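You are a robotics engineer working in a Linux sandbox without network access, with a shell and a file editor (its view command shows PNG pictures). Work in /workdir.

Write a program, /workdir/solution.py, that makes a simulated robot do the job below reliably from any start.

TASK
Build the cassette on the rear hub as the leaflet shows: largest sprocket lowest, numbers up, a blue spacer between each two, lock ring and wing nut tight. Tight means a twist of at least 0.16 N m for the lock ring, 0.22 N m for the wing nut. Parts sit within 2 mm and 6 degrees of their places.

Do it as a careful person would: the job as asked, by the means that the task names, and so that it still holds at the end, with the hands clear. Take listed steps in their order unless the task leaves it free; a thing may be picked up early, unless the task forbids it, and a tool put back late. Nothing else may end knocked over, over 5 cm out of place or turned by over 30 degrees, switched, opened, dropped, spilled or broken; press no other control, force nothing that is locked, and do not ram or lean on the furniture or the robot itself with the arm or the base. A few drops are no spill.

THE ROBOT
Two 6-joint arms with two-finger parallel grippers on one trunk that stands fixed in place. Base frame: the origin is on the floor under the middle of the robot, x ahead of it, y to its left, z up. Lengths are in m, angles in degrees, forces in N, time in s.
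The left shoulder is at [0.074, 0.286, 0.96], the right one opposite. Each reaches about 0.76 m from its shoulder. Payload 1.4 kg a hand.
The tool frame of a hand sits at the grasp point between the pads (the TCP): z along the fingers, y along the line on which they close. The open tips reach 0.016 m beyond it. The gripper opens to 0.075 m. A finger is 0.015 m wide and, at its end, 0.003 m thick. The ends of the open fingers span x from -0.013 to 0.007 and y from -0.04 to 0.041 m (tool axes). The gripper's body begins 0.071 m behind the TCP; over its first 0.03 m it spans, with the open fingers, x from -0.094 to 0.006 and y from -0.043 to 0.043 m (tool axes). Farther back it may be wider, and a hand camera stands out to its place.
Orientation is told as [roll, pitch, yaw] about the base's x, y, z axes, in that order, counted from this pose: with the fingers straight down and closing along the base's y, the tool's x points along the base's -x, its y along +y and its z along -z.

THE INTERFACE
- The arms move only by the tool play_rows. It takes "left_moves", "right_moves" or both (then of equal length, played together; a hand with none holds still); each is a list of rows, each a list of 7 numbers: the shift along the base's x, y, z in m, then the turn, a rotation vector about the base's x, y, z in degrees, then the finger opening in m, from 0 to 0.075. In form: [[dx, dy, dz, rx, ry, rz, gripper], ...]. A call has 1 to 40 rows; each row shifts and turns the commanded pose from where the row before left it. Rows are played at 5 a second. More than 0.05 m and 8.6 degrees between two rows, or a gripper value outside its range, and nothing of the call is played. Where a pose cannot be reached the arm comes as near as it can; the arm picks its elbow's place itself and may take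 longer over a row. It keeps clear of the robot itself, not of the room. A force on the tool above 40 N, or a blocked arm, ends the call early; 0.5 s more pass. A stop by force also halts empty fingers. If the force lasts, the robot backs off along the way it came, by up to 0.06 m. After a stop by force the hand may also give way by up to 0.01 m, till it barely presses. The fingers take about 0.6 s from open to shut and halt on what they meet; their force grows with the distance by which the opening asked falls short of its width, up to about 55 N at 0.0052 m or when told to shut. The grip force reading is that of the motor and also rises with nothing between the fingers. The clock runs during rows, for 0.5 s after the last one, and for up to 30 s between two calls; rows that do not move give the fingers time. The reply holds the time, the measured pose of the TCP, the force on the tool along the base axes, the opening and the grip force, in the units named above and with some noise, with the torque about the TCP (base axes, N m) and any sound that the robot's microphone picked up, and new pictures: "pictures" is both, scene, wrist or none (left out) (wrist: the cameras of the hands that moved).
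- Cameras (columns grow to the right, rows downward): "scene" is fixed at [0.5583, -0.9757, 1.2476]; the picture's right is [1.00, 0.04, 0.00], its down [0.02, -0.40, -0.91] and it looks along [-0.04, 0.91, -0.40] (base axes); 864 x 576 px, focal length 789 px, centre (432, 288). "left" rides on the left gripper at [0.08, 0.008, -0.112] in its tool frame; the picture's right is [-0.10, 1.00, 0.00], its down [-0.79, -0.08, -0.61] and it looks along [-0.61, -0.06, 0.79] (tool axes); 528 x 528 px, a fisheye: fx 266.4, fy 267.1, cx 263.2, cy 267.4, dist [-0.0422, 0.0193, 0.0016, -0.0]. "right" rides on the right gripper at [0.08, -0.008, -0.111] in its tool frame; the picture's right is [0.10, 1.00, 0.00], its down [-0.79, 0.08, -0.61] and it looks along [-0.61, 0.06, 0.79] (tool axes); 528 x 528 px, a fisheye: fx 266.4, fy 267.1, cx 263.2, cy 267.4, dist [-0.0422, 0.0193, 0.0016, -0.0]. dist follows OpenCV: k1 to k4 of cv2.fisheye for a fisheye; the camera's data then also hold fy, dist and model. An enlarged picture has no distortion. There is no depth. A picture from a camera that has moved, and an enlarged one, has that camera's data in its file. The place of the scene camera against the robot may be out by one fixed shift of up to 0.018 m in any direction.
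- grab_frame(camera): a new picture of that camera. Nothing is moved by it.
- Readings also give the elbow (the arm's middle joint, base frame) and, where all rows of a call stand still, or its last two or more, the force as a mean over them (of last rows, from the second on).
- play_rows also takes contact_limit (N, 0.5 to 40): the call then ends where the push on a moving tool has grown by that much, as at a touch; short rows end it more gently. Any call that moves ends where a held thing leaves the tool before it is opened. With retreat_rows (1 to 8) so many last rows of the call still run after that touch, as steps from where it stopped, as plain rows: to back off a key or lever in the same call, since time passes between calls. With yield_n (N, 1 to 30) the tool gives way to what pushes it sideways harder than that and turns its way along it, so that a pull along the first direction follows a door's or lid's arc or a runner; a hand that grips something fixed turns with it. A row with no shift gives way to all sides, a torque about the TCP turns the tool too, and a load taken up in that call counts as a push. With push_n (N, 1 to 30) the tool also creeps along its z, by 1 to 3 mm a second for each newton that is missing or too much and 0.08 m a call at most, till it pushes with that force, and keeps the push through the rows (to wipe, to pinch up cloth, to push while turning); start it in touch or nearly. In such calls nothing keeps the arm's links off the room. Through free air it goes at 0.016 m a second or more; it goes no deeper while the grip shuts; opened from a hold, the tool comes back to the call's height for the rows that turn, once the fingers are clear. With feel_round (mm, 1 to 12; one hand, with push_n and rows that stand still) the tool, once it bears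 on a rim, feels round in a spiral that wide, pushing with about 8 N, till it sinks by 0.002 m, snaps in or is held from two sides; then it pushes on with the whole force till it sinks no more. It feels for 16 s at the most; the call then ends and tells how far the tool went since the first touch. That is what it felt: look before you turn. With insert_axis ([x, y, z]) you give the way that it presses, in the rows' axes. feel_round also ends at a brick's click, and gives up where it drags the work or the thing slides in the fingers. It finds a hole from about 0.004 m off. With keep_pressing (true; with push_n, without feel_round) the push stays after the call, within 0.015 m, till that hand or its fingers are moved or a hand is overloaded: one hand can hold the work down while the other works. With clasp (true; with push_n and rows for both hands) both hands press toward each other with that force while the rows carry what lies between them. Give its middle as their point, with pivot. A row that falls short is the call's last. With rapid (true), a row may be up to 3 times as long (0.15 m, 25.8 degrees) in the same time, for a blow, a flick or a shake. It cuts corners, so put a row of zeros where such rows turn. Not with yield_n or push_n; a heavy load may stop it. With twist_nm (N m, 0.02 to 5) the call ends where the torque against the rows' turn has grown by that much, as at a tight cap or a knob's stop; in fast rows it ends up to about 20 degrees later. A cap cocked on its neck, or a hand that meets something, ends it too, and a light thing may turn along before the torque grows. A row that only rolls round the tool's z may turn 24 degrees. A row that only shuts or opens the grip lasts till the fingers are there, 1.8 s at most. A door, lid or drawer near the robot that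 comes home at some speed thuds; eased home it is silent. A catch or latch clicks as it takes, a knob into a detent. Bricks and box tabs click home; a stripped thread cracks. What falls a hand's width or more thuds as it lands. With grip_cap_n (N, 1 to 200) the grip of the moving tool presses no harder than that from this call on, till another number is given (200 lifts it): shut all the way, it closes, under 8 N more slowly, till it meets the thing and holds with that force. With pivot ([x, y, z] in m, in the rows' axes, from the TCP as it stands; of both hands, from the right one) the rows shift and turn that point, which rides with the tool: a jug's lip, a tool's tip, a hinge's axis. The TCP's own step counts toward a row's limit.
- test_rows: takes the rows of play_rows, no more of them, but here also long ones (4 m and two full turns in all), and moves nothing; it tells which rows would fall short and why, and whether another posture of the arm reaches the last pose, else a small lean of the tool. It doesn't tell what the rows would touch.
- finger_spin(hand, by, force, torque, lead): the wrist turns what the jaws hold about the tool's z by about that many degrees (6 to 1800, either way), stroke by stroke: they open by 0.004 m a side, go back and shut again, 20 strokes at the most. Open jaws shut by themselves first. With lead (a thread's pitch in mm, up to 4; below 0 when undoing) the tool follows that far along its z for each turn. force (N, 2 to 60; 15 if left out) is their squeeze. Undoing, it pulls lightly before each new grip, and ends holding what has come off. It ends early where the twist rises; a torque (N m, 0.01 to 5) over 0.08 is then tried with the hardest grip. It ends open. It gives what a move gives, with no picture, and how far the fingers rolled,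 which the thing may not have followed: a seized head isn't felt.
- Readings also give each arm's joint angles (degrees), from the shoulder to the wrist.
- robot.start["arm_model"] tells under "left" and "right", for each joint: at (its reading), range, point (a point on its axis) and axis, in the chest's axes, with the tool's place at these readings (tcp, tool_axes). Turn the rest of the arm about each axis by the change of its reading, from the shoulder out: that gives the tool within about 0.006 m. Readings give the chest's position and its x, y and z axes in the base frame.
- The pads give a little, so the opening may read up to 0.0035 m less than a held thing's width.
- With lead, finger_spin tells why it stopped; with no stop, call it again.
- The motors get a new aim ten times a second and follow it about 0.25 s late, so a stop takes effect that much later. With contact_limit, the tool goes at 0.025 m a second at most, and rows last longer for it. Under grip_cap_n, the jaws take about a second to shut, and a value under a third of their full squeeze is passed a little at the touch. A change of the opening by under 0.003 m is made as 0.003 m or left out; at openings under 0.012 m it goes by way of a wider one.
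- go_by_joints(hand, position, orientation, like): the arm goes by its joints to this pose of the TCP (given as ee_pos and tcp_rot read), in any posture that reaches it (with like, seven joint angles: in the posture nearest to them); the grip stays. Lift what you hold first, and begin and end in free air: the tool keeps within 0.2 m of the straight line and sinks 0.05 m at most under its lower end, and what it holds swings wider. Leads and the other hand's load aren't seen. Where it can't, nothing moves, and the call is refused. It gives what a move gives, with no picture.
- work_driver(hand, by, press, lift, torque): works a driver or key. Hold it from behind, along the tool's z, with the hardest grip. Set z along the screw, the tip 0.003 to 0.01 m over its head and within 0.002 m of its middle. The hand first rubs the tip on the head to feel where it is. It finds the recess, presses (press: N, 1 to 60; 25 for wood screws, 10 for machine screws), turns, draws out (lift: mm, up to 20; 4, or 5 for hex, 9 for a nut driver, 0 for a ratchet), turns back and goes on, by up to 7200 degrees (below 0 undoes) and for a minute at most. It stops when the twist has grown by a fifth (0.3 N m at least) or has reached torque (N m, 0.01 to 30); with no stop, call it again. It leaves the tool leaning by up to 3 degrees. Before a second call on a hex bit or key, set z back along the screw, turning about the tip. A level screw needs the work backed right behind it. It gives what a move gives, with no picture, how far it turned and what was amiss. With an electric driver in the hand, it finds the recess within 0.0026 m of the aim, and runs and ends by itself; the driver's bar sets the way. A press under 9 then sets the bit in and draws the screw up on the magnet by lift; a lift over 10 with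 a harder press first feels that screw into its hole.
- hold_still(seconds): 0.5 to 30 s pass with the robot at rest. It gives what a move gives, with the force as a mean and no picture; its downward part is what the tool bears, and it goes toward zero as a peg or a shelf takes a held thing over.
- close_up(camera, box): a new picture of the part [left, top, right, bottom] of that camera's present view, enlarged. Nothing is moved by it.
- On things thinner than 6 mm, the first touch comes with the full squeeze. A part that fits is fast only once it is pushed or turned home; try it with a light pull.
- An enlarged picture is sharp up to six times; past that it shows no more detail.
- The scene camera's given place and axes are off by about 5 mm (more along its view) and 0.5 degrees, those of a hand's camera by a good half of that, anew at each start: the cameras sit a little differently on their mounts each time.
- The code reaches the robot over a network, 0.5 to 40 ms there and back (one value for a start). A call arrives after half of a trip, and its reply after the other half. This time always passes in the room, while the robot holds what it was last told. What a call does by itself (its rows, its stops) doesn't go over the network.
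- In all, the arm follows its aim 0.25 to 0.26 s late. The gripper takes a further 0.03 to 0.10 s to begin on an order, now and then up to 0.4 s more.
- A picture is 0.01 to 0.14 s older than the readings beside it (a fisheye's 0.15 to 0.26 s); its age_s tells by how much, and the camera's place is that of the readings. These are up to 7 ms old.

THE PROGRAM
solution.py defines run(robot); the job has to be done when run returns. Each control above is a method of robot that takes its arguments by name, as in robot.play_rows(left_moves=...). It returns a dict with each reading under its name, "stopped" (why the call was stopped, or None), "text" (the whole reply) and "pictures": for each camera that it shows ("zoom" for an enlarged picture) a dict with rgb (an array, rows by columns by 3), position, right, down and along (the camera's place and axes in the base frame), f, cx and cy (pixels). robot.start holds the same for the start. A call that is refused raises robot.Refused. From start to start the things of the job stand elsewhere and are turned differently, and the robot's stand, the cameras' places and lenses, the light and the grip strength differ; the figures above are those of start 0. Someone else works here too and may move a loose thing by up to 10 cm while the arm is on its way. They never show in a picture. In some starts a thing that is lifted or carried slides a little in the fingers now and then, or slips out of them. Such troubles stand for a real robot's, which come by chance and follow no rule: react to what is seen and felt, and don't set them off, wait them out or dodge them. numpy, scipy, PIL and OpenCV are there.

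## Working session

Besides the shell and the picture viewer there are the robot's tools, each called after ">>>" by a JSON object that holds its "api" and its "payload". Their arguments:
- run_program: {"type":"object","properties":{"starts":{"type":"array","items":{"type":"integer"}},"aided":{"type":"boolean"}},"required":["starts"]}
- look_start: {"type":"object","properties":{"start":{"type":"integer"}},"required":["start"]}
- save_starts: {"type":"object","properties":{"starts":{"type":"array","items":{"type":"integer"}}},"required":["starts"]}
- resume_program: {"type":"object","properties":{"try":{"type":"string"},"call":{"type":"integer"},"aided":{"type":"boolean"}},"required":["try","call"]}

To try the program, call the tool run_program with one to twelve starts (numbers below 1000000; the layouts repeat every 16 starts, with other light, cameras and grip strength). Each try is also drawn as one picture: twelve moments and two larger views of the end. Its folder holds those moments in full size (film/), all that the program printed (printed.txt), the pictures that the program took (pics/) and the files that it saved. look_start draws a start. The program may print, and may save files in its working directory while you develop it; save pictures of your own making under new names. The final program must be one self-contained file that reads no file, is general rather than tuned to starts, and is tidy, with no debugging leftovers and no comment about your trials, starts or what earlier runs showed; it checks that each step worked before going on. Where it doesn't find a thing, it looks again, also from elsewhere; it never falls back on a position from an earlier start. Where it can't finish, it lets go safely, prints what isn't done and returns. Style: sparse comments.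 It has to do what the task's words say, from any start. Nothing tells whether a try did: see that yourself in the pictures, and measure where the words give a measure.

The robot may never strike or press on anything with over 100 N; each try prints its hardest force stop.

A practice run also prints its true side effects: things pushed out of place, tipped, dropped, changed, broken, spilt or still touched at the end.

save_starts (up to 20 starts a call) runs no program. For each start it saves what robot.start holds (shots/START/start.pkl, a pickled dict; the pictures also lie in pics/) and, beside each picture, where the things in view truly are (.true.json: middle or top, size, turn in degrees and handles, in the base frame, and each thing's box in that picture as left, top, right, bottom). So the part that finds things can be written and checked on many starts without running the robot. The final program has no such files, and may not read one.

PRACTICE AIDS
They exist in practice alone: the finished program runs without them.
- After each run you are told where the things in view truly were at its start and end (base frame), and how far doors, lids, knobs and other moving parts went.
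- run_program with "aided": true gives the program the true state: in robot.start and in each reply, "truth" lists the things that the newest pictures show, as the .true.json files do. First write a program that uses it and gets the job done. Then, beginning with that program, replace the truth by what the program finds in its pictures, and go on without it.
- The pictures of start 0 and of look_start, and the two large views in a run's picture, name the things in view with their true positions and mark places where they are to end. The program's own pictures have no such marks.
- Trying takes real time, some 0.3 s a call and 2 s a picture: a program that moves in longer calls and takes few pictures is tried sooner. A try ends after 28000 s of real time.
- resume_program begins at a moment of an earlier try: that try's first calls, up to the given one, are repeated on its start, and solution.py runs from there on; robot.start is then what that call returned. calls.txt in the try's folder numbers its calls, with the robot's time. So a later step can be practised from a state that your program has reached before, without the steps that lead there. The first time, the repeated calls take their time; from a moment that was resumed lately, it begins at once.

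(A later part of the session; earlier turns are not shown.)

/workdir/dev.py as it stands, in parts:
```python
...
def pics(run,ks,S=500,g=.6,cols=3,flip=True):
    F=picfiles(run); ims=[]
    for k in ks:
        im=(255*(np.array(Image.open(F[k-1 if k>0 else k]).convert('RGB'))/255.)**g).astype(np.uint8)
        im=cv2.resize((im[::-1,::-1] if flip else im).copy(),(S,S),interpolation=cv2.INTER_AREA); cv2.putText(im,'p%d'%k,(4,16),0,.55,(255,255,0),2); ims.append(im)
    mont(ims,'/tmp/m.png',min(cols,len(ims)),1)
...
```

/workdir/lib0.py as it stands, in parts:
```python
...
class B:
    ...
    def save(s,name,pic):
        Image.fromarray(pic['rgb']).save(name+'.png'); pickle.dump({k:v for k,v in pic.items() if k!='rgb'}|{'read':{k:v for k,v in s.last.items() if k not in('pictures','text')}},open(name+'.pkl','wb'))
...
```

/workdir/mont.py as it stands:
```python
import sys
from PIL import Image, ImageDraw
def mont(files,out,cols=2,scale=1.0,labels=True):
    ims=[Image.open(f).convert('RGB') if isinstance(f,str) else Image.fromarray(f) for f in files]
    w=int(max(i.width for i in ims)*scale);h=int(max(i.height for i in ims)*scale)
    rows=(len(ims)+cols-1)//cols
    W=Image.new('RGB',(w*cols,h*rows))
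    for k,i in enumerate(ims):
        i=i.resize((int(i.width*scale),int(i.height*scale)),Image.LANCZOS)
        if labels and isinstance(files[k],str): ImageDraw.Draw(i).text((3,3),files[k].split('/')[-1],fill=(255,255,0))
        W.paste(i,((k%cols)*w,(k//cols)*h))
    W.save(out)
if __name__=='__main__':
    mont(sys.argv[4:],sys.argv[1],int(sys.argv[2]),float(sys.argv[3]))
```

```bash
cd /workdir && f() { grep -v "settle\|held\|site\|STOPPED" | sed 's/stopped in row \([0-9]*\) (\w* hand): /r\1 /; s/; the commanded pose is now[^[]*//; s/the torque grew by the amount asked/TORQ /' | cut -c1-130; }; awk '/p293 /{f=1} /===== sleeve/{f=0} f' runs/049_start476/log.txt | f | awk '!/  at / || (c++ < 24)' | head -80; cat > /tmp/f.py <<'E'
from dev import *
pics('runs/049_start467',[116,117,118],S=420); a=np.array(Image.open('/tmp/m.png').convert('RGB'))
pics('runs/049_start476',[294,296,298],S=420); b=np.array(Image.open('/tmp/m.png').convert('RGB'))
Image.fromarray(np.vstack([a,b])).save('/tmp/m.png')
E
timeout 100 python3 - < /tmp/f.py; grep "TRUTH" runs/049_start467/log.txt | head -20
```

```text
[p293 1438.0s]   thread 0.75 [0.05 0.04 5.52] yaw 120.2 tilt [-0.18 -0.06]
[p294 1441.9s]   thread 0.73 [0.05 0.04 5.58] yaw 120.3 tilt [-0.05 -0.02]
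[p294 1455.5s]   twist 104 of 140 r20 TORQ [ 1.7 -0.6  1.9] [ 0.22 -0.01 -0.05] w 38.4
[p295 1456.2s]     at [-7.88 -2.73  5.78] yaw 29.6 tilt [0.14 0.28] [ 0.7 -0.3  1.7]
[p295 1456.2s]   CAUGHT False [-4.29 -0.96  5.7 ] yaw 29.6 tilt [0.14 0.28]
[p296 1459.6s]     at [-6.03 -2.29  6.12] yaw 31.0 tilt [ 0.29 -0.16] [-3.8  1.8 -0.4]
[p297 1465.9s]     at [-5.38 -3.23  6.23] yaw 30.5 tilt [ 0.15 -0.23] [-0.4  1.4  1.9]
[p298 1472.8s]     at [-5.84 -3.7   6.27] yaw 29.8 tilt [-0.03 -0.11] [1.3 0.9 1.1]
[p299 1479.5s]     at [-5.33 -3.38  6.23] yaw 28.7 tilt [ 0.05 -0.2 ] [1.7 0.1 1.4]
[p300 1488.7s]     at [-6.65 -4.06  6.43] yaw 28.2 tilt [ 0.08 -0.97] [-1.7  1.6  3.2]
[p300 1488.7s]   MISS 0
[p301 1491.7s]     at [-6.   -3.98  6.37] yaw 28.3 tilt [-0.28 -0.54] [-0.4  1.5  0.7]
[p302 1498.5s]     at [-6.55 -3.57  6.09] yaw 29.9 tilt [-0.36  1.04] [ 1.2 -0.4  0.6]
[p303 1504.8s]     at [-5.96 -3.32  6.21] yaw 29.6 tilt [-0.09  0.33] [-0.3  0.3  1.9]
[p304 1510.8s]     at [-6.84 -3.77  6.18] yaw 30.1 tilt [-0.27  0.9 ] [1.6 1.1 1.2]
[p305 1519.2s]     at [-3.62 -2.95  5.89] yaw 29.9 tilt [-0.03 -0.37] [-2.3  2.3  3.5]
[p305 1519.2s]   MISS 1
[p306 1522.0s]     at [-2.47 -0.49  5.51] yaw 30.4 tilt [ 0.4  -0.33] [-0.3  0.  -3.5]
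[p307 1528.9s]     at [-3.   -0.97  5.23] yaw 31.1 tilt [-0.21  0.66] [ 3.1 -0.2 -0.2]
[p308 1535.0s]     at [-3.36 -1.17  5.34] yaw 31.2 tilt [-0.17  0.21] [2.7 1.5 0. ]
[p309 1541.2s]     at [-1.05 -1.5   5.27] yaw 29.9 tilt [-0.2   0.13] [ 2.3 -0.1  0.2]
[p310 1550.4s]     at [-0.39 -1.12  5.39] yaw 29.5 tilt [-0.04 -0.31] [-1.   0.2  1.4]
[p311 1554.2s]   thread 0.77 [-0.18  0.21  5.13] yaw 35.4 tilt [-0.23  0.29]
[p311 1570.3s]   twist 51 of 50 None [13.2  0.5  1.2] [ 0.04  0.05 -0.04] w 39.6
[p312 1571.8s]     at [-1.    0.07  5.04] yaw -6.6 tilt [0.2  0.24] [ 3.7 -0.1  1.1]
[p312 1571.8s]   CAUGHT True [-0.02 -0.1   5.  ] yaw -6.6 tilt [0.2  0.24]
[p313 1581.4s]   thread 0.76 [-0.07 -0.06  5.22] yaw -4.6 tilt [-0.06  0.27]
[p313 1598.9s]   twist 140 of 140 None [14.2 -0.6  2.3] [ 0.19 -0.14 -0.01] w 9.4
[p314 1600.4s]     at [ 1.43 -6.84  5.74] yaw -7.0 tilt [ 0.16 -1.82] [1.  0.3 2.2]
[p314 1600.4s]   CAUGHT False [-1.4  -6.2   5.84] yaw -7.0 tilt [ 0.16 -1.82]
[p315 1604.7s]     at [ 0.27 -5.39  5.7 ] yaw -7.7 tilt [-0.02 -1.74] [-3.8  1.8 -1.7]
[p316 1611.8s]     at [-2.98 -0.12  5.38] yaw -7.4 tilt [-0.26 -0.45] [-0.9  1.  -1.7]
[p317 1619.5s]     at [-5.63 -0.22  5.31] yaw -7.5 tilt [-0.04  0.47] [ 1.   0.7 -1.4]
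[p318 1626.5s]     at [-4.2  -0.16  5.13] yaw -7.1 tilt [0.16 0.45] [ 0.8 -0.6 -1.1]
[p319 1635.8s]     at [-3.42 -0.17  5.14] yaw -7.0 tilt [0.02 0.23] [2.9 1.  1.6]
[p319 1635.8s]   MISS 0
[p320 1638.8s]     at [-4.6  -0.1   5.09] yaw -6.4 tilt [0.1  0.34] [ 2.4  0.8 -0.4]
[p324 1667.5s]   MISS 1
[p330 1707.3s] TROUBLE the hub is not where it was
[p331 1715.5s] FOOT 0.80 [-1.8   1.84 -0.  ] yaw 0.9 tilt [-0.02  0.  ]
[p332 1715.5s]   eye 0.90 0.56 [0.25 0.2  4.88] yaw 114.8 tilt [-0.19  0.23] hub [-2.44  1.31  0.  ] [-0.4  1.6 -0.4]
[p332 1715.5s] SEAT lock ring [ 0.03 -0.03  3.82] yaw 114.8 tilt [-0.19  0.23]
[p332 1715.5s] STROKES left 60 140.0
[p333 1723.1s]   thread 0.78 [0.01 0.01 5.09] yaw 114.6 tilt [-0.18 -0.07]
[p334 1726.9s]   thread 0.77 [-0.09 -0.07  5.14] yaw 114.7 tilt [-0.16 -0.08]
[p334 1741.2s]   twist 140 of 140 None [ 2.9 -0.5  0.2] [-0.01 -0.05 -0.01] w 38.4
[p335 1742.6s]   CAUGHT False [0.36 2.02 4.25] yaw -7.0 tilt [1.29 0.33]
[p340 1776.5s]   MISS 0
[p345 1807.8s]   MISS 1
[p350 1839.7s]   MISS 2
[p355 1869.7s]   MISS 3
[p360 1902.5s]   MISS 4
[p365 1934.7s]   MISS 5
[p365 1934.7s] TROUBLE the lock ring does not go on
[p366 1942.8s] FOOT 0.83 [-0.14  1.13 -0.  ] yaw 0.7 tilt [-0.02  0.01]
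[p367 1942.8s]   eye 0.93 0.55 [0.3  0.28 4.39] yaw 115.2 tilt [-0.2   0.25] hub [-0.4   0.57 -0.  ] [-0.4  1.6 -0.4]
[p367 1942.8s] SEAT lock ring [ 0.02 -0.01  3.42] yaw 115.2 tilt [-0.2   0.25]
[p367 1942.8s] STROKES left 60 140.0
[p368 1951.2s] TROUBLE the hub is not where it was
[p369 1960.3s] FOOT 0.83 [-1.79  1.73 -0.  ] yaw 0.9 tilt [-0.03  0.  ]
[p370 1960.3s]   eye 0.90 0.54 [0.29 0.25 4.44] yaw 115.2 tilt [-0.16  0.17] hub [-2.3  1.3  0. ] [-0.4  1.6 -0.4]
[p370 1960.3s] SEAT lock ring [ 0.02 -0.02  3.44] yaw 115.2 tilt [-0.16  0.17]
[p370 1960.3s] STROKES left 60 140.0
[p371 1967.9s]   thread 0.79 [0.32 0.28 4.81] yaw 113.8 tilt [0.38 0.12]
[p372 1971.6s]   thread 0.77 [0.04 0.04 4.8 ] yaw 114.3 tilt [0.06 0.01]
[p372 1982.2s]   twist 91 of 140 r18 TORQ [-1.   0.5  1.7] [ 0.03 -0.11 -0.02] w 38.4
[p373 1982.9s]   CAUGHT True [ 0.12 -0.15  4.32] yaw 43.0 tilt [-0.36  0.32]
[p374 1987.2s]   thread 0.85 [-0.22  0.25  4.25] yaw 48.1 tilt [-0.38  0.41]
[p374 2005.7s]   twist 51 of 50 None [-7.1  0.1  0.6] [ 0.   -0.22  0.08] w 37.8
[p375 2006.5s]   CAUGHT True [0.2  1.17 4.48] yaw -6.4 tilt [ 0.04 -0.51]
[p376 2015.0s]   thread 0.89 [-0.02 -0.02  4.32] yaw -5.6 tilt [-0.18 -0.07]
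[p376 2026.5s]   twist 102 of 140 r20 TORQ [ 3.  -0.4  1.6] [ 0.11  0.01 -0.06] w 38.2
[p377 2027.2s]   CAUGHT True [-0.08  0.06  4.67] yaw 30.9 tilt [ 0.73 -0.29]
[p378 2031.3s]   thread 0.70 [ 0.43 -0.5   4.56] yaw 32.6 tilt [-0.07  0.06]
[p378 2044.0s]   twist 51 of 50 None [ 3.9  0.4 -1.1] [ 0.   -0.35  0.02] w 38.4
[p379 2052.4s]   thread 0.75 [0.   0.   3.93] yaw -4.8 tilt [0.03 0.02]
[p379 2068.8s]   twist 140 of 140 None [-12.9   0.5  -0.1] [ 0.1  -0.12  0.09] w 38.2
[p380 2076.3s]   thread 0.86 [-0.25 -0.21  3.5 ] yaw -4.7 tilt [0.12 0.17]
[p380 2091.7s]   twist 140 of 140 None [9.  0.7 0.7] [-0.07  0.   -0.02] w 37.9
[p381 2099.3s]   thread 0.91 [0.05 0.04 3.16] yaw -1.1 tilt [0.18 0.19]
[p117 402.4s] TRUTH twenty-four tooth sprocket [428. 326. 762.] -90.0
[p175 747.6s] TRUTH twenty-one tooth sprocket [589.   0. 762.] -93.0
```

View /tmp/m.png

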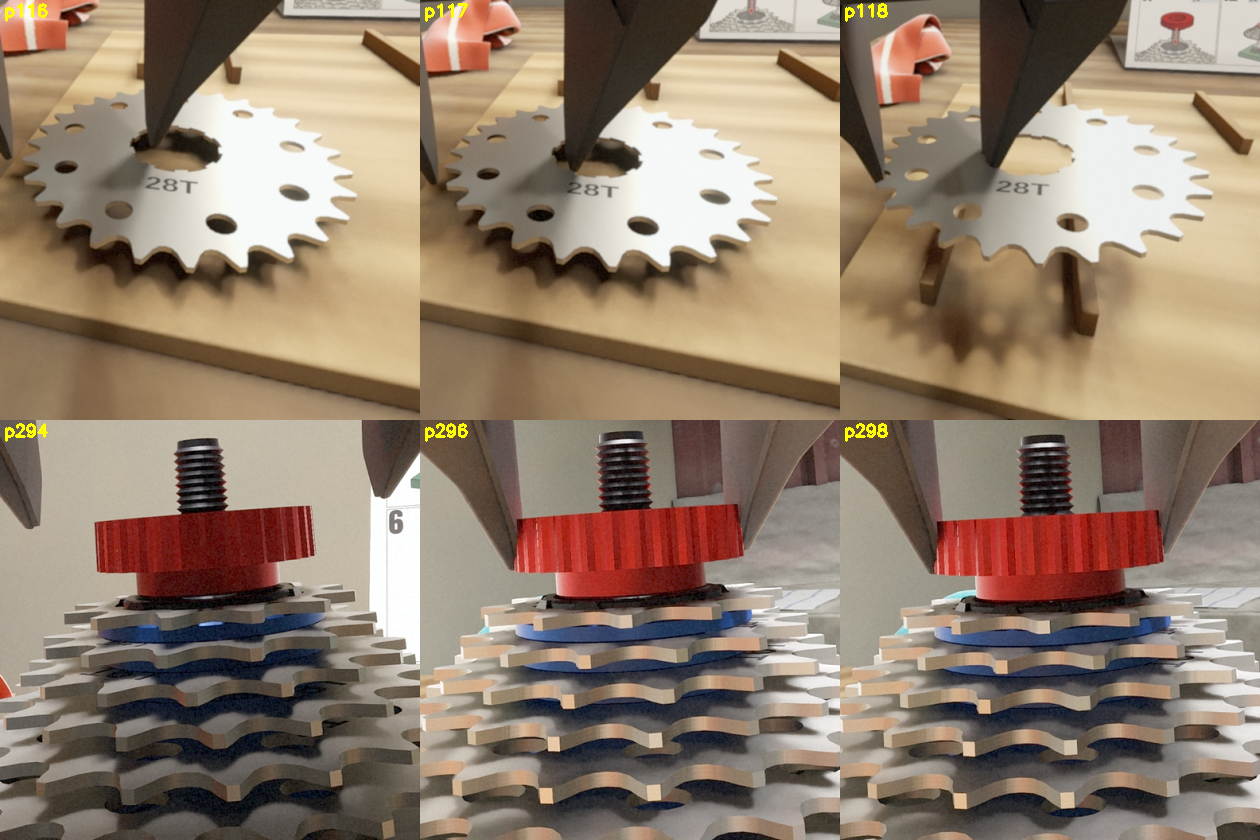

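```bash
cd /workdir && wc -l src/*.py && cat src/i_fit.py src/j_wide.py
```

```text
   165 src/a_kin.py
   335 src/b_vision.py
   233 src/c_parts.py
   216 src/d_arm.py
    79 src/e_room.py
   223 src/f_bench.py
   120 src/g_hold.py
   265 src/h_job.py
   118 src/i_fit.py
   119 src/j_wide.py
    95 src/k_screw.py
   137 src/m_build.py
  2105 total


# ---------------------------------------------------------------- putting a part on the hub

def ramp(first, *legs):
    """Rows of numbers that run from one set to the next; a leg ends with its count of rows."""
    rows = [first]
    for *values, count in legs:
        rows += list(np.linspace(rows[-1], values, count + 1)[1:])
    return rows[1:]


class Fitter(Carrier):
    def pushing(self, pose, force):
        """Where to send the tool so that the part, held back at a pose, pushes with a force; both in the hub's frame."""
        return bent(self.arm.base, self.tool_for(pose), self.site.R @ force, self.site @ pose.p)

    def hook(self, out, tilt, bias):
        """Dips one side of the bore past the mouth, draws it out against the wall there and levels it."""
        def tool(back, height, share, pull, press):
            pose = self.at(self.part.mouth + height * MM).shifted(bias - back * MM * out)
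            return self.pushing(pose.turned(share * tilt * np.cross(out, Z)), pull * out - press * Z)

        self.arm.settle(tool(4, 6, 1, 0, 0), 1.2 * MM, 3 * MM, 3)
        self.arm.trace([tool(*row) for row in ramp(
            (4, 5, 1, 0, 0), (4, 0, 1, 0, 0, 2), (4, 0, 1, 0, 2, 3), (0, 0, 1, 0, 2, 3), (0, 0, 1, 2.5, 2, 3),
            (0, -1, 0.4, 2.5, 2, 4), (0, -2, 0, 1.5, 2, 3), (0, -4, 0, 0, 2, 4))])

    def press(self, height):
        """Presses the part down from a height, rocking it a little."""
        self.arm.trace([self.pushing(self.at(height).turned(rock * axis), -force * Z) for force, rock, axis in
                        [(2, 0, X), (3, 0, X)] + [(4, 1.2, axis) for axis in RING] + [(4, 0, X), (2, 0, X)]])

    def slide_on(self, sight, out, begun=False):
        """Gets the held part's bore over the mouth, unless it is there, and lowers it as far as the fingers have room."""
        arm, part, bias = self.arm, self.part, np.zeros(3)
        under = self.hold.under if self.hold.by_faces else -(self.held.inv @ CORNER)[2]
        lowest = max(part.thread.start if part.thread else part.seat, self.floor(part.radius + MM) + under)
        deep, most = max(part.mouth - 2.5 * MM, lowest + 1.3 * MM), 3.5 if lowest > part.mouth - 4 * MM else 9

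        def is_on(pose):
            return pose.p[2] < deep and pose.tilt < 5 or pose.p[2] < part.mouth - 5 * MM

        if not begun:
            arm.glide(self.tool_for(self.at(part.mouth + 0.011)))
            sight()
        for attempt in range(10):
            if attempt or not begun:
                self.hook(out, min(most + 1.5 * (attempt % 2), 7 + 2 * (attempt % 3)), bias)
            found = sight()
            if not is_on(found) and found.p[2] < part.mouth + (0.7 * MM if norm(found.p[:2]) < 1.2 * MM else -MM):
                self.press(found.p[2])
                found = sight()
            if is_on(found) and part.thread:  # a hop would lift it off again
                arm.glide(self.pushing(self.at(lowest), -0.5 * Z), 0.3)
                found = sight()
            elif is_on(found):
                arm.glide(self.tool_for(self.at(lowest + MM)), 0.3)
                arm.settle(arm.target, 3 * MM, 2 * MM, 3)
            if is_on(found):
                return
            log('  MISS', attempt)
            bias = np.clip(0.7 * bias - 0.5 * found.p * [1, 1, 0], -2.5 * MM, 2.5 * MM)
            arm.glide(self.tool_for(self.at(part.mouth + 8 * MM)), 0.15)
        raise Failed(f"the {part.name} does not go on")

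    def set_on(self):
        """Lowers a threaded part level onto its thread."""
        arm, part = self.arm, self.part
        for attempt in range(6):
            arm.glide(self.tool_for(self.at(part.mouth + 8 * MM)))
            for _ in range(4):
                if norm(self.sight().p[:2]) < 0.8 * MM:
                    break
                arm.settle(self.tool_for(self.at(part.mouth + 5 * MM)), 0.7 * MM, 2 * MM, 3)
            arm.trace([self.pushing(self.at(part.mouth + height * MM), -press * Z)
                       for height, press in ramp((4, 0), (0, 0, 3), (0, 2.5, 4), (0, 1, 2))])
            found = self.sight()
            if found.p[2] < part.mouth + 1.3 * MM and norm(found.p[:2]) < 1.5 * MM:
                return
            log('  MISS', attempt)
        raise Failed(f"the {part.name} does not go on")

    def put_on(self):
        if self.part.name == "lock ring":
            self.set_on()
        else:
            self.slide_on(self.sight, unit(self.site.R.T @ (self.site.p - self.arm.base) * [1, 1, 0]))

    def let_go(self):
        arm = self.arm
        arm.release(self.hold.opening)
        arm.withdraw(self.tool_for(self.at(ABOVE + 0.01)).p[2] - arm.target.p[2], 0.4)

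    def observe(self, guesses, radius, turned=False):
        """The part's pose in the hub's frame, as the left camera sees it from its post, or None."""
        eye, arm, part, stack = self.arms["left"], self.arms["right"], self.part, self.stack()
        arm.rest()
        hub = self.watch()
        view = eye.close_up(hub @ np.vstack([HEAD, guesses[0] @ part.hull]), 0.01)
        hands = [eye.blind(), (hand_shape(arm.width), hub @ self.sites.get("right", self.hub).inv @ arm.pose)]
        guesses, others = [hub @ guess for guess in guesses], [*hands, (stack, hub)]
        toothed = isinstance(part, Sprocket)
        fit = None if turned and toothed else locate([view], part.shape, guesses, radius, (4, 4, 4), others, tries=5)
        if toothed and (turned or fit.score < 0.8):
            starts = [turn for guess in (guesses if turned else [fit.pose]) for turn in part.turned(guess, apart=2.5 * MM)]
            other = part.find([view], starts, radius, 4, others)
            other.pose = part.nearest(other.pose, guesses[0])
            fit = other if turned or other.score > fit.score + 0.06 else fit
        under = locate([view], stack, [hub], 4 * MM, (0.01, 0.01, 0.3), [*hands, (part.shape, fit.pose)], rise=0.002 * MM)
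        log('  eye', '%.2f %.2f' % (fit.score, under.score), brief(under.pose.inv @ fit.pose), 'hub', (hub.inv @ under.pose).p * 1000, arm.force)
        return under.pose.inv @ fit.pose if fit.score > GOOD and part.has_colour(view, fit.pose) else None

    def on_axis(self, pose, camera=None):
        """The pose slid toward the hub's axis along the line of sight, as far as that may be out."""
        eye = self.arms["left"]
        ray = unit(pose.p - (self.hub_by_readings.inv @ (eye.read @ eye.mount).p if camera is None else camera))
        return pose.shifted(ray * np.clip(-(pose.p[:2] @ ray[:2]) / (ray[:2] @ ray[:2]), -4 * MM, 4 * MM))


# ---------------------------------------------------------------- plates wider than the jaws

class Plater(Fitter):
    """A finger in its bore keeps a plate off the freehub, so it is hung there and taken again by its faces."""

    def hanging(self, turn, tilt=None):
        """The plate as it hangs on the axle or leans on the stack, low side toward a turn in the hub's frame."""
        tilt = tilt or np.degrees(np.arcsin(np.clip(-self.floor(0.03) / (self.part.radius + 9 * MM), 0, sin(47.5))))
        return flat(6 * MM * heading(turn) - 0.13 * MM * tilt * Z, self.yaw).turned(tilt * heading(turn + 90))

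    def plan_side(self):
        """The way, in the hub's frame, that the hand which takes the hanging part is to point."""
        arm, part = self.arms["right"], self.part
        ahead = azimuth(self.hub.p - arm.base) - self.hub.yaw
        if not is_wide(part):
            return (ahead + azimuth(self.hub.p - self.arms["left"].base) - self.hub.yaw) / 2
        choices = [([self.hub @ pose @ face_hold(part, turn - self.yaw).tool
                     for pose in (self.hanging(turn), flat(0 * Z, self.yaw))], 0.03, turn)
                   for turn in ahead + np.arange(-20, 51, 5)]
        turn = easiest(arm, Room(self.table, [], []), choices)[1]
        if turn is None:
            raise Failed("the right hand cannot lie level at the hub")
        return turn

    def hang(self):
        arm, side = self.arm, self.plan_side()
        goal = self.at(self.hold.under + (3 + 12 * sin(self.slant)) * MM).shifted(5.5 * MM * heading(side))
        arm.glide(self.tool_for(goal.shifted(8 * MM * Z)))
        self.sight()
        arm.settle(self.tool_for(goal), 1.2 * MM)
        self.let_go()
        self.slant = 0.0
        return self.hanging(side)

    def follow_plate(self):
        """The pose, in the hub's frame, of the plate that the right hand holds by its faces."""
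        self.arm.rest()
        guess = self.site.inv @ self.arm.pose @ self.held
        found = self.observe([guess], 6 * MM) or self.observe(
            [guess.turned(tilt * axis) for axis in RING for tilt in (0, 3, 6, 9)], 0.012, turned=True)
        if found is None:
            raise Failed(f"the {self.part.name} is not in the fingers")
        self.held, turn = self.arm.pose.inv @ self.site @ found, (guess.inv @ found).yaw
        if abs(turn) > 5:
            self.hold.tool = flat(0 * Z, -turn) @ self.hold.tool
            self.choose_yaw(found)
        return found

    def is_engaged(self, pose):
        return pose.p[2] < -2.3 * MM and pose.tilt < 14 and norm(self.on_axis(pose).p[:2]) < 1.5 * MM

    def choose_yaw(self, pose):
        """Chooses the turn in which the plate is to go on."""
        easy = None if self.is_engaged(pose) else self.onto_hub(self.arm, pose, self.hold)[1]
        self.yaw = easy[0] if easy else pose.yaw - wrap(pose.yaw, SPLINE) * bool(self.part.period)

    def take_by_faces(self, pose):
        arm = self.arm = self.arms["right"]
        part, room = self.part, Room(self.table, [], [])
        holds = [face_hold(part, turn) for turn in range(0, 360, 5)]
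        for share in (0.6, -0.3):
            hold = easiest(arm, room, [([self.site @ pose @ h.tool], 0.03, h) for h in holds
                                       if (pose @ h.tool).R[2, 2] < 0.08 - share * sin(pose.tilt)])[1]
            if hold:
                break
        else:
            raise Failed(f"the {part.name} hangs out of reach")
        self.hold, self.slant = hold, 0.0
        self.choose_yaw(pose)

        def back(distance):
            return self.site @ pose @ hold.tool @ Pose(-distance * Z)

        arm.grip(0.024)
        self.loose = [self.hub @ pose @ part.hull]
        self.go(arm, back(0.075))
        self.loose = []
        for radius, distance in ((0.015 if "right" in self.sites else 0.03, 0.035), (6 * MM, 0)):
            self.see_site(arm.close_up(self.site @ HEAD, radius + 0.01), radius, self.site @ pose)
            arm.settle(back(distance), 2.5 * MM, 3 * MM)
        arm.grip(0, hold.force)
        log('  w %.1f' % (arm.width * 1000))
        self.held = arm.pose.inv @ self.site @ pose
        arm.load = self.held @ part.hull

    def outward(self):
        """From the plate toward the hand that holds it by its faces."""
        return -unit((self.at(0) @ self.hold.tool).R[:, 2] * [1, 1, 0])

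    def level(self):
        """Levels the plate, turns it to the splines and lifts it off the freehub's top; tells if it went on instead."""
        arm, found = self.arm, self.follow_plate()
        for left in range(int(max(found.tilt / 14, abs((self.at(0).inv @ found).yaw) / 25)) + 1, -1, -1):
            if self.is_engaged(found):
                self.choose_yaw(found)
                arm.glide(self.tool_for(self.at(found.p[2])), 0.3)
                return True
            sent, clear = self.site.inv @ arm.target @ self.held, self.at(0.012).shifted(3 * MM * self.outward())
            if left:
                arm.follow([self.tool_for(between(sent, clear, t / left)) for t in (0.5, 1)], 0.6)
                found = self.follow_plate()
        arm.settle(self.tool_for(clear), 4 * MM, 3 * MM, patience=4)
        if self.follow_plate().p[2] < 2 * MM:
            raise Failed(f"the {self.part.name} is caught on the freehub")
        return False

    def draw_out(self):
        arm = self.arm
        arm.release(self.hold.opening)
        arm.glide(arm.target @ Pose(-0.065 * Z), 0.3)

    def lay_on(self, pose):
        self.take_by_faces(pose)
        begun = self.level()
        self.slide_on(self.follow_plate, self.outward(), begun)
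        self.follow_plate()
        self.draw_out()
```

```bash
cd /workdir && cat src/k_screw.py src/m_build.py
```

```text
# ---------------------------------------------------------------- threads

class Screwer(Plater):
    def plan_strokes(self):
        """The arm and lean for the longest strokes, and how the hand points at their ends, in the hub's frame."""
        part, best = self.part, (0,)
        for arm, lean in itertools.product(self.arms.values(), range(10, 61, 5)):
            ahead, tool, half = azimuth(self.hub.p - arm.base) - self.hub.yaw, cross_hold(part, 0, lean).tool, 0
            while half < 95 and all(arm.reach(self.hub @ flat(part.thread.start * Z, ahead + way * (half + 5)) @ tool)[1] > 4
                                    for way in (1, -1)):
                half += 5
            gain = 2 * half if part.period < 180 else 90 * ((2 * half - 5) // 90) + half / 5
            if gain > 30:
                best = max(best, (gain - lean / 2 + 30, arm, lean, ahead + half, ahead - half), key=lambda b: b[0])
        if not best[0]:
            raise Failed(f"no arm can turn the {part.name}")
        return best[1:]

    def see_on_thread(self, pose, radius):
        """Looks between the open fingers at the part on its thread; gives its pose in the hub's frame."""
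        arm, part = self.arm, self.part
        view = arm.close_up(self.site @ np.vstack([HEAD, pose @ part.hull]), radius)
        self.see_site(view, radius, self.site @ pose)
        guesses = [self.site @ turn for turn in part.turned(pose, 25)]
        fit = locate([view], part.shape, guesses, 3 * MM, (2, 2, 5), [arm.blind(), (self.stack(), self.site)])
        found = self.on_axis(self.site.inv @ part.nearest(fit.pose, self.site @ pose), self.site.inv @ view.pose.p)
        log('  thread', '%.2f' % fit.score, brief(found))
        if fit.score < 0.4 or not self.is_on_thread(found):
            raise Failed(f"the {part.name} is not on its thread")
        return flat(found.p[2] * Z, found.yaw)

    def is_on_thread(self, pose):
        return norm(pose.p[:2]) < 1.8 * MM and pose.tilt < 5 and pose.p[2] < self.part.thread.start + 1.2 * MM

    def twist(self, pose, angle, rate, limit, press=0.0):
        """Turns the gripped part clockwise; gives how far the fingers went, and whether the twist stopped them."""
        arm, before, pitch = self.arm, self.arm.read, self.part.thread.pitch
        rows = ramp((0, 0), (0, press, 3 * bool(press)), (angle, press, int(angle / rate) + 1), (angle, 0, 2 * bool(press)))
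        arm.trace([self.pushing(flat(pose.p - a / 360 * pitch * Z, pose.yaw - a), -force * Z) for a, force in rows],
                  twist_nm=limit)
        turned = -wrap(Pose(R=arm.read.R @ before.R.T).yaw + angle / 2) + angle / 2
        log('  twist', '%.0f of %.0f' % (turned, angle), arm.stopped, arm.force, arm.torque, 'w %.1f' % (arm.width * 1000))
        return turned, "torque" in (arm.stopped or "")

    def has_caught(self, pose):
        """Whether the gripped part is still on its thread; if it has come off, it is put on again."""
        self.arm.load, self.yaw, self.slant = self.held @ self.part.hull, pose.yaw, 0.0
        found = self.on_axis(self.sight(7 * MM), self.site.inv @ (self.arm.pose @ self.arm.mount).p)
        log('  CAUGHT', self.is_on_thread(found), brief(found))
        if not self.is_on_thread(found):
            self.put_on()
        return self.is_on_thread(found)

    def screw(self, pose):
        """Runs the part down its thread stroke by stroke and tightens it; gives its pose in the hub's frame."""
        part, (_, pitch, tight) = self.part, self.part.thread
        self.arm, lean, first, last = self.plan_strokes()
        arm, opening, stops, pointing, run_down = self.arm, 2 * part.shape.radius + 0.024, 0, None, 0
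        log('STROKES', arm.name, lean, first - last)

        def tool(turn, grip=0):
            return self.site @ flat(pose.p, turn - grip) @ cross_hold(part, grip, lean).tool

        arm.grip(opening)
        self.loose = [self.hub @ pose @ part.hull]
        self.make_room(arm, [tool(turn) for turn in np.linspace(first, last, 5)])
        self.go(arm, tool(first).shifted(0.03 * Z))
        self.loose = []
        pose = self.see_on_thread(pose, 0.012 if arm.name in self.sites else 0.03)
        arm.glide(tool(first))
        for _ in range(60):
            start = first - (first - pose.yaw) % 90 if part.period == 180 else first
            if stops:
                start = start - 90 if start - 90 > last + 30 else start
            grip = int(round(start - pose.yaw)) % 360 if part.period == 180 else 0
            arm.follow([tool(turn, grip) for turn in np.linspace(pointing or first, start, 12)])
            pose = self.see_on_thread(pose, 5 * MM)
            pose = pose if part.period == 180 else flat(pose.p, start)
            self.hold = cross_hold(part, grip, lean)
            self.held, angle = self.hold.tool.inv, start - last
            loose = run_down < 200 and pose.p[2] > part.thread.start - 1.8 * MM
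            arm.settle(self.tool_for(pose), 1.3 * MM, 1.8 * MM, 3)
            arm.grip(0, 45 if stops else 22)
            rate, limit = (1.5, tight + 0.14) if stops else (7, 0.15)
            turned, stopped = self.twist(pose, angle, rate, limit, 3.0 * loose)
            pointing, pose = start - turned, flat(pose.p - turned / 360 * pitch * Z, pose.yaw - turned)
            run_down = run_down + turned if not loose or self.has_caught(pose) else 0
            arm.release(opening)
            stops = stops + 1 if stopped else 0
            if stops > 2 and pose.p[2] < part.seat + 1.2 * MM:
                arm.glide(arm.target.shifted(ABOVE * Z))
                return pose
        raise Failed(f"the {part.name} does not get tight")


# ---------------------------------------------------------------- the job

class Builder(Screwer):
    """delivered: whether the part has been on its way to the hub. expected: its pose there."""

    delivered, expected = False, None

    def fetch(self):
        """Takes the part from where it lies and lets it go on the hub; gives the pose that it should have there."""
        part = self.part
        for self.give in (0, 6 * MM, 14 * MM):
            if self.plan():
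                break
            if self.move_within_reach():
                return None
        else:
            self.lose_sight()
            raise Stuck(f"no arm can bring the {part.name} to the hub")
        log('=====', part.name, self.arm.name, 'lean %.0f' % np.degrees(np.arccos(-self.hold.tool.R[2, 2])), 'yaw', self.yaw, 'slant', self.slant)
        self.pick()
        self.delivered = True
        self.bring()
        if is_wide(part) or self.slant:
            return self.hang()
        self.put_on()
        self.let_go()
        return self.at(part.thread.start if part.thread else part.seat)

    def places_to_look(self):
        """Sets of poses that the part may have on the hub, the likeliest first."""
        part = self.part
        if self.expected:
            yield [self.expected]
        if part.thread:
            yield [turn for z in (part.seat, part.thread.start) for turn in part.turned(flat(z * Z), apart=2.5 * MM)]
        for first, last in ((-50, 50), (50, 180), (180, 310)) if not part.mouth else ():
            side, tilts = self.plan_side(), np.arange(4, min(self.hanging(0).tilt + 13, 53), 5)
            yield [self.hanging(side + turn, tilt) for tilt in tilts[::-1] for turn in np.arange(first, last, 260 / tilt)]
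        yield [flat(z * Z, self.yaw).turned(10 * axis) for z in np.linspace(part.seat, part.mouth, 5) for axis in (0 * Z, *RING)]
        for tilt in (20, 35, 50) if part.thread else ():
            yield [turn.turned(tilt * axis) for turn in part.turned(self.at(part.mouth - MM), 15, 2.5 * MM)
                   for axis in heading(np.arange(0, 360, 600 / tilt))]

    def inspect(self):
        """The part's pose in the hub's frame, or None if it is not on the hub."""
        for guesses in self.places_to_look():
            found = self.observe(guesses, 7 * MM, turned=True)
            if found and self.on_axis(found).p[2] > self.part.seat - 2 * MM:
                return found
        return None

    def search_bench(self):
        near, self.last_seen = self.last_seen, None
        self.survey([part for part in self.to_do if part.pose is None], near)

    def advance(self):
        """Takes the next step with the part; tells whether it is in its place."""
        part = self.part
        if part.pose is not None:
            self.expected = self.fetch()
            return False
        found = self.inspect() if self.delivered else None
        if found is None:
            log('NOT ON HUB')
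            self.search_bench()
            return False
        centred = self.on_axis(found)
        log('SEAT', part.name, brief(centred.shifted(-part.seat * Z)))
        if part.thread and self.is_on_thread(centred):
            centred = self.screw(flat(centred.p[2] * Z, centred.yaw))
        elif part.thread or abs(centred.p[2] - part.seat) > 1.3 * MM or centred.tilt > 3.5:
            self.expected = found
            if is_wide(part):
                self.lay_on(found)
                self.expected = self.at(part.seat)
            else:
                part.pose = self.hub @ found
            return False
        part.place = flat(part.seat * Z, centred.yaw)
        return True

    def free_hand(self):
        """Lets go of whatever is held, where that does no harm, and draws back."""
        arm = self.arm
        if arm is None:
            return
        arm.rest_aim()
        if len(arm.load):
            self.last_seen = arm.pose.p
        if len(arm.load) and self.hold.by_faces:
            return self.draw_out()
        if len(arm.load) and arm.width > self.hold.width - 8 * MM:
            at = self.site.inv @ arm.pose @ self.held
            if at.p[2] > AXLE_TOP + 5 * MM or norm(at.p[:2]) > 0.02:
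                return self.put_down(self.source)
        arm.release(max(arm.opening, self.hold.opening))
        arm.withdraw(ABOVE, 0.3)

    def mount(self, part):
        self.part, self.expected, self.delivered, self.tried, failures, clear = part, None, False, [], 0, True
        for _ in range(30):
            try:
                if not clear:
                    self.free_hand()
                    if self.delivered:
                        self.check_hub()
                    clear = True
                if self.advance():
                    self.built.append(part)
                    return
            except Failed as trouble:
                log('TROUBLE', trouble)
                failures, clear = failures + trouble.weight, False
                if failures > 11:
                    raise
        raise Failed(f"the {part.name} does not stay in its place")

    def stand_back(self):
        for move in (self.free_hand, *[functools.partial(self.park, arm) for arm in self.arms.values()]):
            try:
                move()
            except Failed as trouble:
                print("Cannot stand back:", trouble)


def run(robot):
    builder = Builder(robot)
    try:
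        builder.survey(builder.parts)
        for part in builder.parts:
            builder.mount(part)
        print("The cassette is built.")
    except Exception as trouble:
        print(f"Stopped: {trouble}. Not done:", ", ".join(part.name for part in builder.to_do))
    builder.stand_back()
```

```bash
cd /workdir && cat src/d_arm.py
```

```text
# ---------------------------------------------------------------- an arm and its camera

OPEN = 0.075
ZEROED = inverse(0 * Z, Pose([0.35, 0, -0.2], DOWN))[0]


def between(a, b, t):
    return Pose(a.p + t * (b.p - a.p), rot(t * rotvec(b.R @ a.R.T)) @ a.R)


def step(a, b):
    return np.r_[b.p - a.p, rotvec(b.R @ a.R.T)]


class Arm:
    """Poses are those of the TCP, corrected by how far the wrist's joints stand from their readings."""

    def __init__(self, robot, name):
        start = robot.start
        self.robot, self.name, self.lens = robot, name, start["pictures"][name]
        self.base = start["chest position"] + np.array([0.06, 0.3 * SIDE[name], 0]) @ start["chest axes"]
        self.offset, self.zero, self.tilt_info, self.tilt_sum = np.zeros(6), np.zeros(3), np.zeros((3, 3)), np.zeros(3)
        self.note(start)
        self.opening, self.still, self.aim, self.load = min(self.width, OPEN), True, self.read, np.zeros((0, 3))
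        self.mount = self.given_mount = self.read.inv @ camera_pose(self.lens)
        self.mount_score = 0.3

    def note(self, reply):
        roll, pitch, yaw = reply[self.name + "_tcp_rot"]
        self.read = Pose(reply[self.name + "_ee_pos"], rot(Z * yaw) @ rot(Y * pitch) @ rot(X * roll) @ DOWN)
        self.width, self.stopped, self.text = reply[self.name + "_width"], reply["stopped"], reply["text"]
        self.force, self.torque = (np.array(reply[f"{self.name}_wrist_{k}"]) for k in ("force", "torque"))

    def joints(self, pose):
        return inverse(self.base, pose)[0]

    def reach(self, pose):
        return inverse(self.base, pose, self.offset)

    def reachable(self, pose):
        """The pose, leant as little as it takes for the arm to get there."""
        axis = heading(azimuth(pose.p - self.base) - 90)
        leant = (pose.turned(sense * angle * axis) for angle in np.arange(0, 45, 0.5) for sense in (1, -1))
        return next((other for other in leant if self.reach(other)[1] > 1.5), pose)

    def corrected(self, pose, sign=1):
        """The true pose for a reading, or with sign -1 the reading for a true pose."""
        pose = pose.shifted(self.zero * (sign < 0))
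        q = self.joints(pose)
        pose = forward(self.base, q + sign * self.offset)[0] @ forward(self.base, q)[0].inv @ pose
        return pose.shifted(-self.zero * (sign > 0))

    @property
    def pose(self):
        return self.corrected(self.read)

    @property
    def target(self):
        """Where it was last sent: where it would be if nothing held it back."""
        return self.corrected(self.aim)

    def play(self, rows, **options):
        rows, self.still = [[*map(float, row), float(self.opening)] for row in rows], False
        for k in range(0, len(rows), 40):
            try:
                self.note(self.robot.play_rows(**{self.name + "_moves": rows[k:k + 40]}, **options))
            except self.robot.Refused as refusal:
                self.stopped = str(refusal)
            if self.stopped:
                self.aim = self.read
                if "twist_nm" not in options and "grip_cap_n" not in options:
                    raise Failed(self.stopped)
                return False
        return True

    def follow(self, path, pace=1.0, **options):
        """Goes along close-lying poses, gently at both ends."""
        path = [self.aim] + [self.corrected(self.reachable(pose), -1) for pose in path]
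        self.aim = path[-1]
        steps = np.array([step(a, b) for a, b in zip(path, path[1:])])
        cost = np.maximum(np.linalg.norm(steps[:, :3], axis=1) / 0.032, np.linalg.norm(steps[:, 3:], axis=1) / 5.5)
        run = np.r_[0, np.cumsum(cost / pace + 1e-9)]
        t = np.linspace(0, 1, int(np.ceil(run[-1])) + 1)
        at = np.interp(run[-1] * (t - 0.4 * sin(360 * t) / (2 * np.pi)), run, np.arange(len(path)))
        poses = [between(path[int(k)], path[min(int(k) + 1, len(path) - 1)], k % 1) for k in at]
        return self.play([step(a, b) for a, b in zip(poses, poses[1:])], **options)

    def glide(self, goal, pace=0.5, **options):
        return self.follow([goal], pace, **options)

    def trace(self, path, **options):
        """Takes one row for each pose."""
        path = [self.aim] + [self.corrected(self.reachable(pose), -1) for pose in path]
        self.aim = path[-1]
        return self.play([step(a, b) for a, b in zip(path, path[1:])], **options)

    def strayed(self, distance, angle):
        miss = step(self.read, self.aim)
        return norm(miss[:3]) > distance or norm(miss[3:]) > angle

    def rest_aim(self):
        """Rows that fall short, or a push, leave the arm elsewhere than it was sent."""
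        if self.strayed(8 * MM, 4):
            self.rest()
            self.aim = self.read

    def rest(self):
        for _ in range(4):
            if self.still:
                return
            before = self.read
            self.play(np.zeros((1, 6)))
            self.still = norm(self.read.p - before.p) < 0.25 * MM

    def settle(self, goal, across=1.5 * MM, along=2.0 * MM, tries=5, patience=2):
        """Makes up for sag; each try begins with a small hop, which frees the joints."""
        goal = self.reachable(goal)
        if norm(goal.p - self.target.p) > 5 * MM or norm(step(self.target, goal)[3:]) > 3:
            self.glide(goal)
        if self.strayed(0.03, 8):
            log('STRAYED', step(self.read, self.aim) * [1000, 1000, 1000, 1, 1, 1], self.text[:300])
            self.rest_aim()
            self.glide(goal)
        self.aim = self.corrected(goal, -1)
        q = self.joints(self.aim)
        hop = self.joints(self.aim.shifted(5 * MM * Z)) - q
        hop = np.where(abs(hop) < 0.6, np.copysign([0.3, 0.3, 0.6, 0.6, 0.6, 0.6], hop), hop)
        path = [forward(self.base, q + share * hop)[0] for share in (0, 1, 1, 0.6, 0.3, 0.1, 0, 0)]
        rows = np.array([step(a, b) for a, b in zip(path, path[1:])])
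        added, far = np.zeros(6), np.inf
        for k in range(tries + 1):
            miss = step(self.read, self.aim)
            if norm(miss[:2]) < across and abs(miss[2]) < along and norm(miss[3:]) < 0.8:
                return True
            if self.strayed(0.03, 8):
                raise Failed(f"the {self.name} arm is held up")
            if k >= patience and norm(miss[:3]) > max(3.5 * MM, 0.75 * far):  # something holds it back
                self.play([-added / 2] * 2)
                break
            if k < tries:
                far, miss = norm(miss[:3]), miss * (0.6 if k else 0.9)
                added += miss
                self.play(rows + np.eye(len(rows))[:, :1] * miss)
                log('      settle', k, step(self.read, self.aim) * [1000, 1000, 1000, 1, 1, 1])
        return False

    def sink(self, depth):
        """Goes down in small steps; tells whether it got that deep without coming to stand on something."""
        goal, lag = self.read.p[2] - depth, self.read.p[2] - self.aim.p[2]
        while self.read.p[2] > goal + 0.5 * MM:
            if self.read.p[2] - self.aim.p[2] > lag + 10 * MM:
                self.trace([self.target.shifted(5 * MM * Z)])
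                return False
            self.trace([self.target.shifted(-Z * np.clip(self.read.p[2] - goal, 1.2 * MM, 2.5 * MM))])
        self.trace([self.target.shifted(1.5 * MM * Z)])  # or it creeps on
        return True

    def grip(self, opening, force=200):
        self.opening = float(np.clip(opening, 0, OPEN))
        for _ in range(2):
            if self.play(np.zeros((2, 6)), grip_cap_n=force):
                return

    def release(self, opening):
        self.grip(opening)
        self.load = np.zeros((0, 3))

    def withdraw(self, height, pace):
        """Goes up by a height, square to the line on which the fingers close."""
        across = self.target.R[:, 1]
        way = Z - across * across[2]
        self.glide(self.target.shifted(way * height / max(way[2], 0.5)), pace)

    def view(self, picture):
        self.read = camera_pose(picture) @ self.given_mount.inv
        return View(picture, self.pose @ self.mount)

    def close_up(self, points, margin):
        """An enlarged picture of these points with a margin round them."""
        self.rest()
        wide, points = View(self.lens, self.pose @ self.mount), np.atleast_2d(points)
        px, middle = wide.project(points), (points.min(0) + points.max(0)) / 2
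        half = max(44, np.ptp(px, axis=0).max() / 2 + margin / wide.pixel_size(middle))
        half = int(np.clip(half * (unit(middle - wide.pose.p) @ wide.pose.R[:, 2]), 25, 130))
        middle = np.clip(np.rint((px.min(0) + px.max(0)) / 2), half, np.array(wide.rgb.shape[1::-1]) - half)
        box = [int(v) for v in (*(middle - half), *(middle + half))]
        return self.view(self.robot.close_up(camera=self.name, box=box)["pictures"]["zoom"])

    def blind(self):
        """What its hand hides."""
        return hand_shape(self.width), self.pose

    def calibrate(self):
        """Finds out from the fingertips how the camera sits on the hand."""
        self.grip(0.04)
        view = self.close_up(self.pose @ np.array([[0.005, 0.024, 0.008], [0.005, -0.024, 0.008]]), 0.01)
        shape, pose = self.blind()
        guesses = [pose.shifted(unit(pose.p - view.pose.p) * depth * MM) for depth in range(-18, 11, 2)]
        fit = max((Fit([view], shape, pose, [0.005] * 3 + [0.02] * 3, spans=(5, 3, 2, 2), start=start)
                   for _, start in search(view, shape, guesses, 0.01)), key=lambda fit: fit.score)
        if fit.score > self.mount_score:
            self.mount, self.mount_score = fit.pose.inv @ view.pose, fit.score
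        self.grip(OPEN)

    def learn_tilt(self, thing, doubt):
        """Takes a thing seen from the present pose as level, to within so many degrees."""
        q, pose = self.joints(self.pose), self.pose
        axes = np.array([rotvec(forward(self.base, q + d)[0].R @ pose.R.T) for d in np.eye(6)[3:]]).T[:2]
        turn = rotvec(swing(thing.R[:, 2], Z))[:2] + axes @ self.offset[3:]
        self.tilt_info = 0.85 * self.tilt_info + axes.T @ axes / doubt ** 2
        self.tilt_sum = 0.85 * self.tilt_sum + axes.T @ turn / doubt ** 2
        self.offset[3:] = np.linalg.solve(self.tilt_info + np.eye(3) / 2.0 ** 2, self.tilt_sum)
        self.zero = forward(self.base, ZEROED + self.offset)[0].p - forward(self.base, ZEROED)[0].p
        return self.pose @ pose.inv @ thing
```

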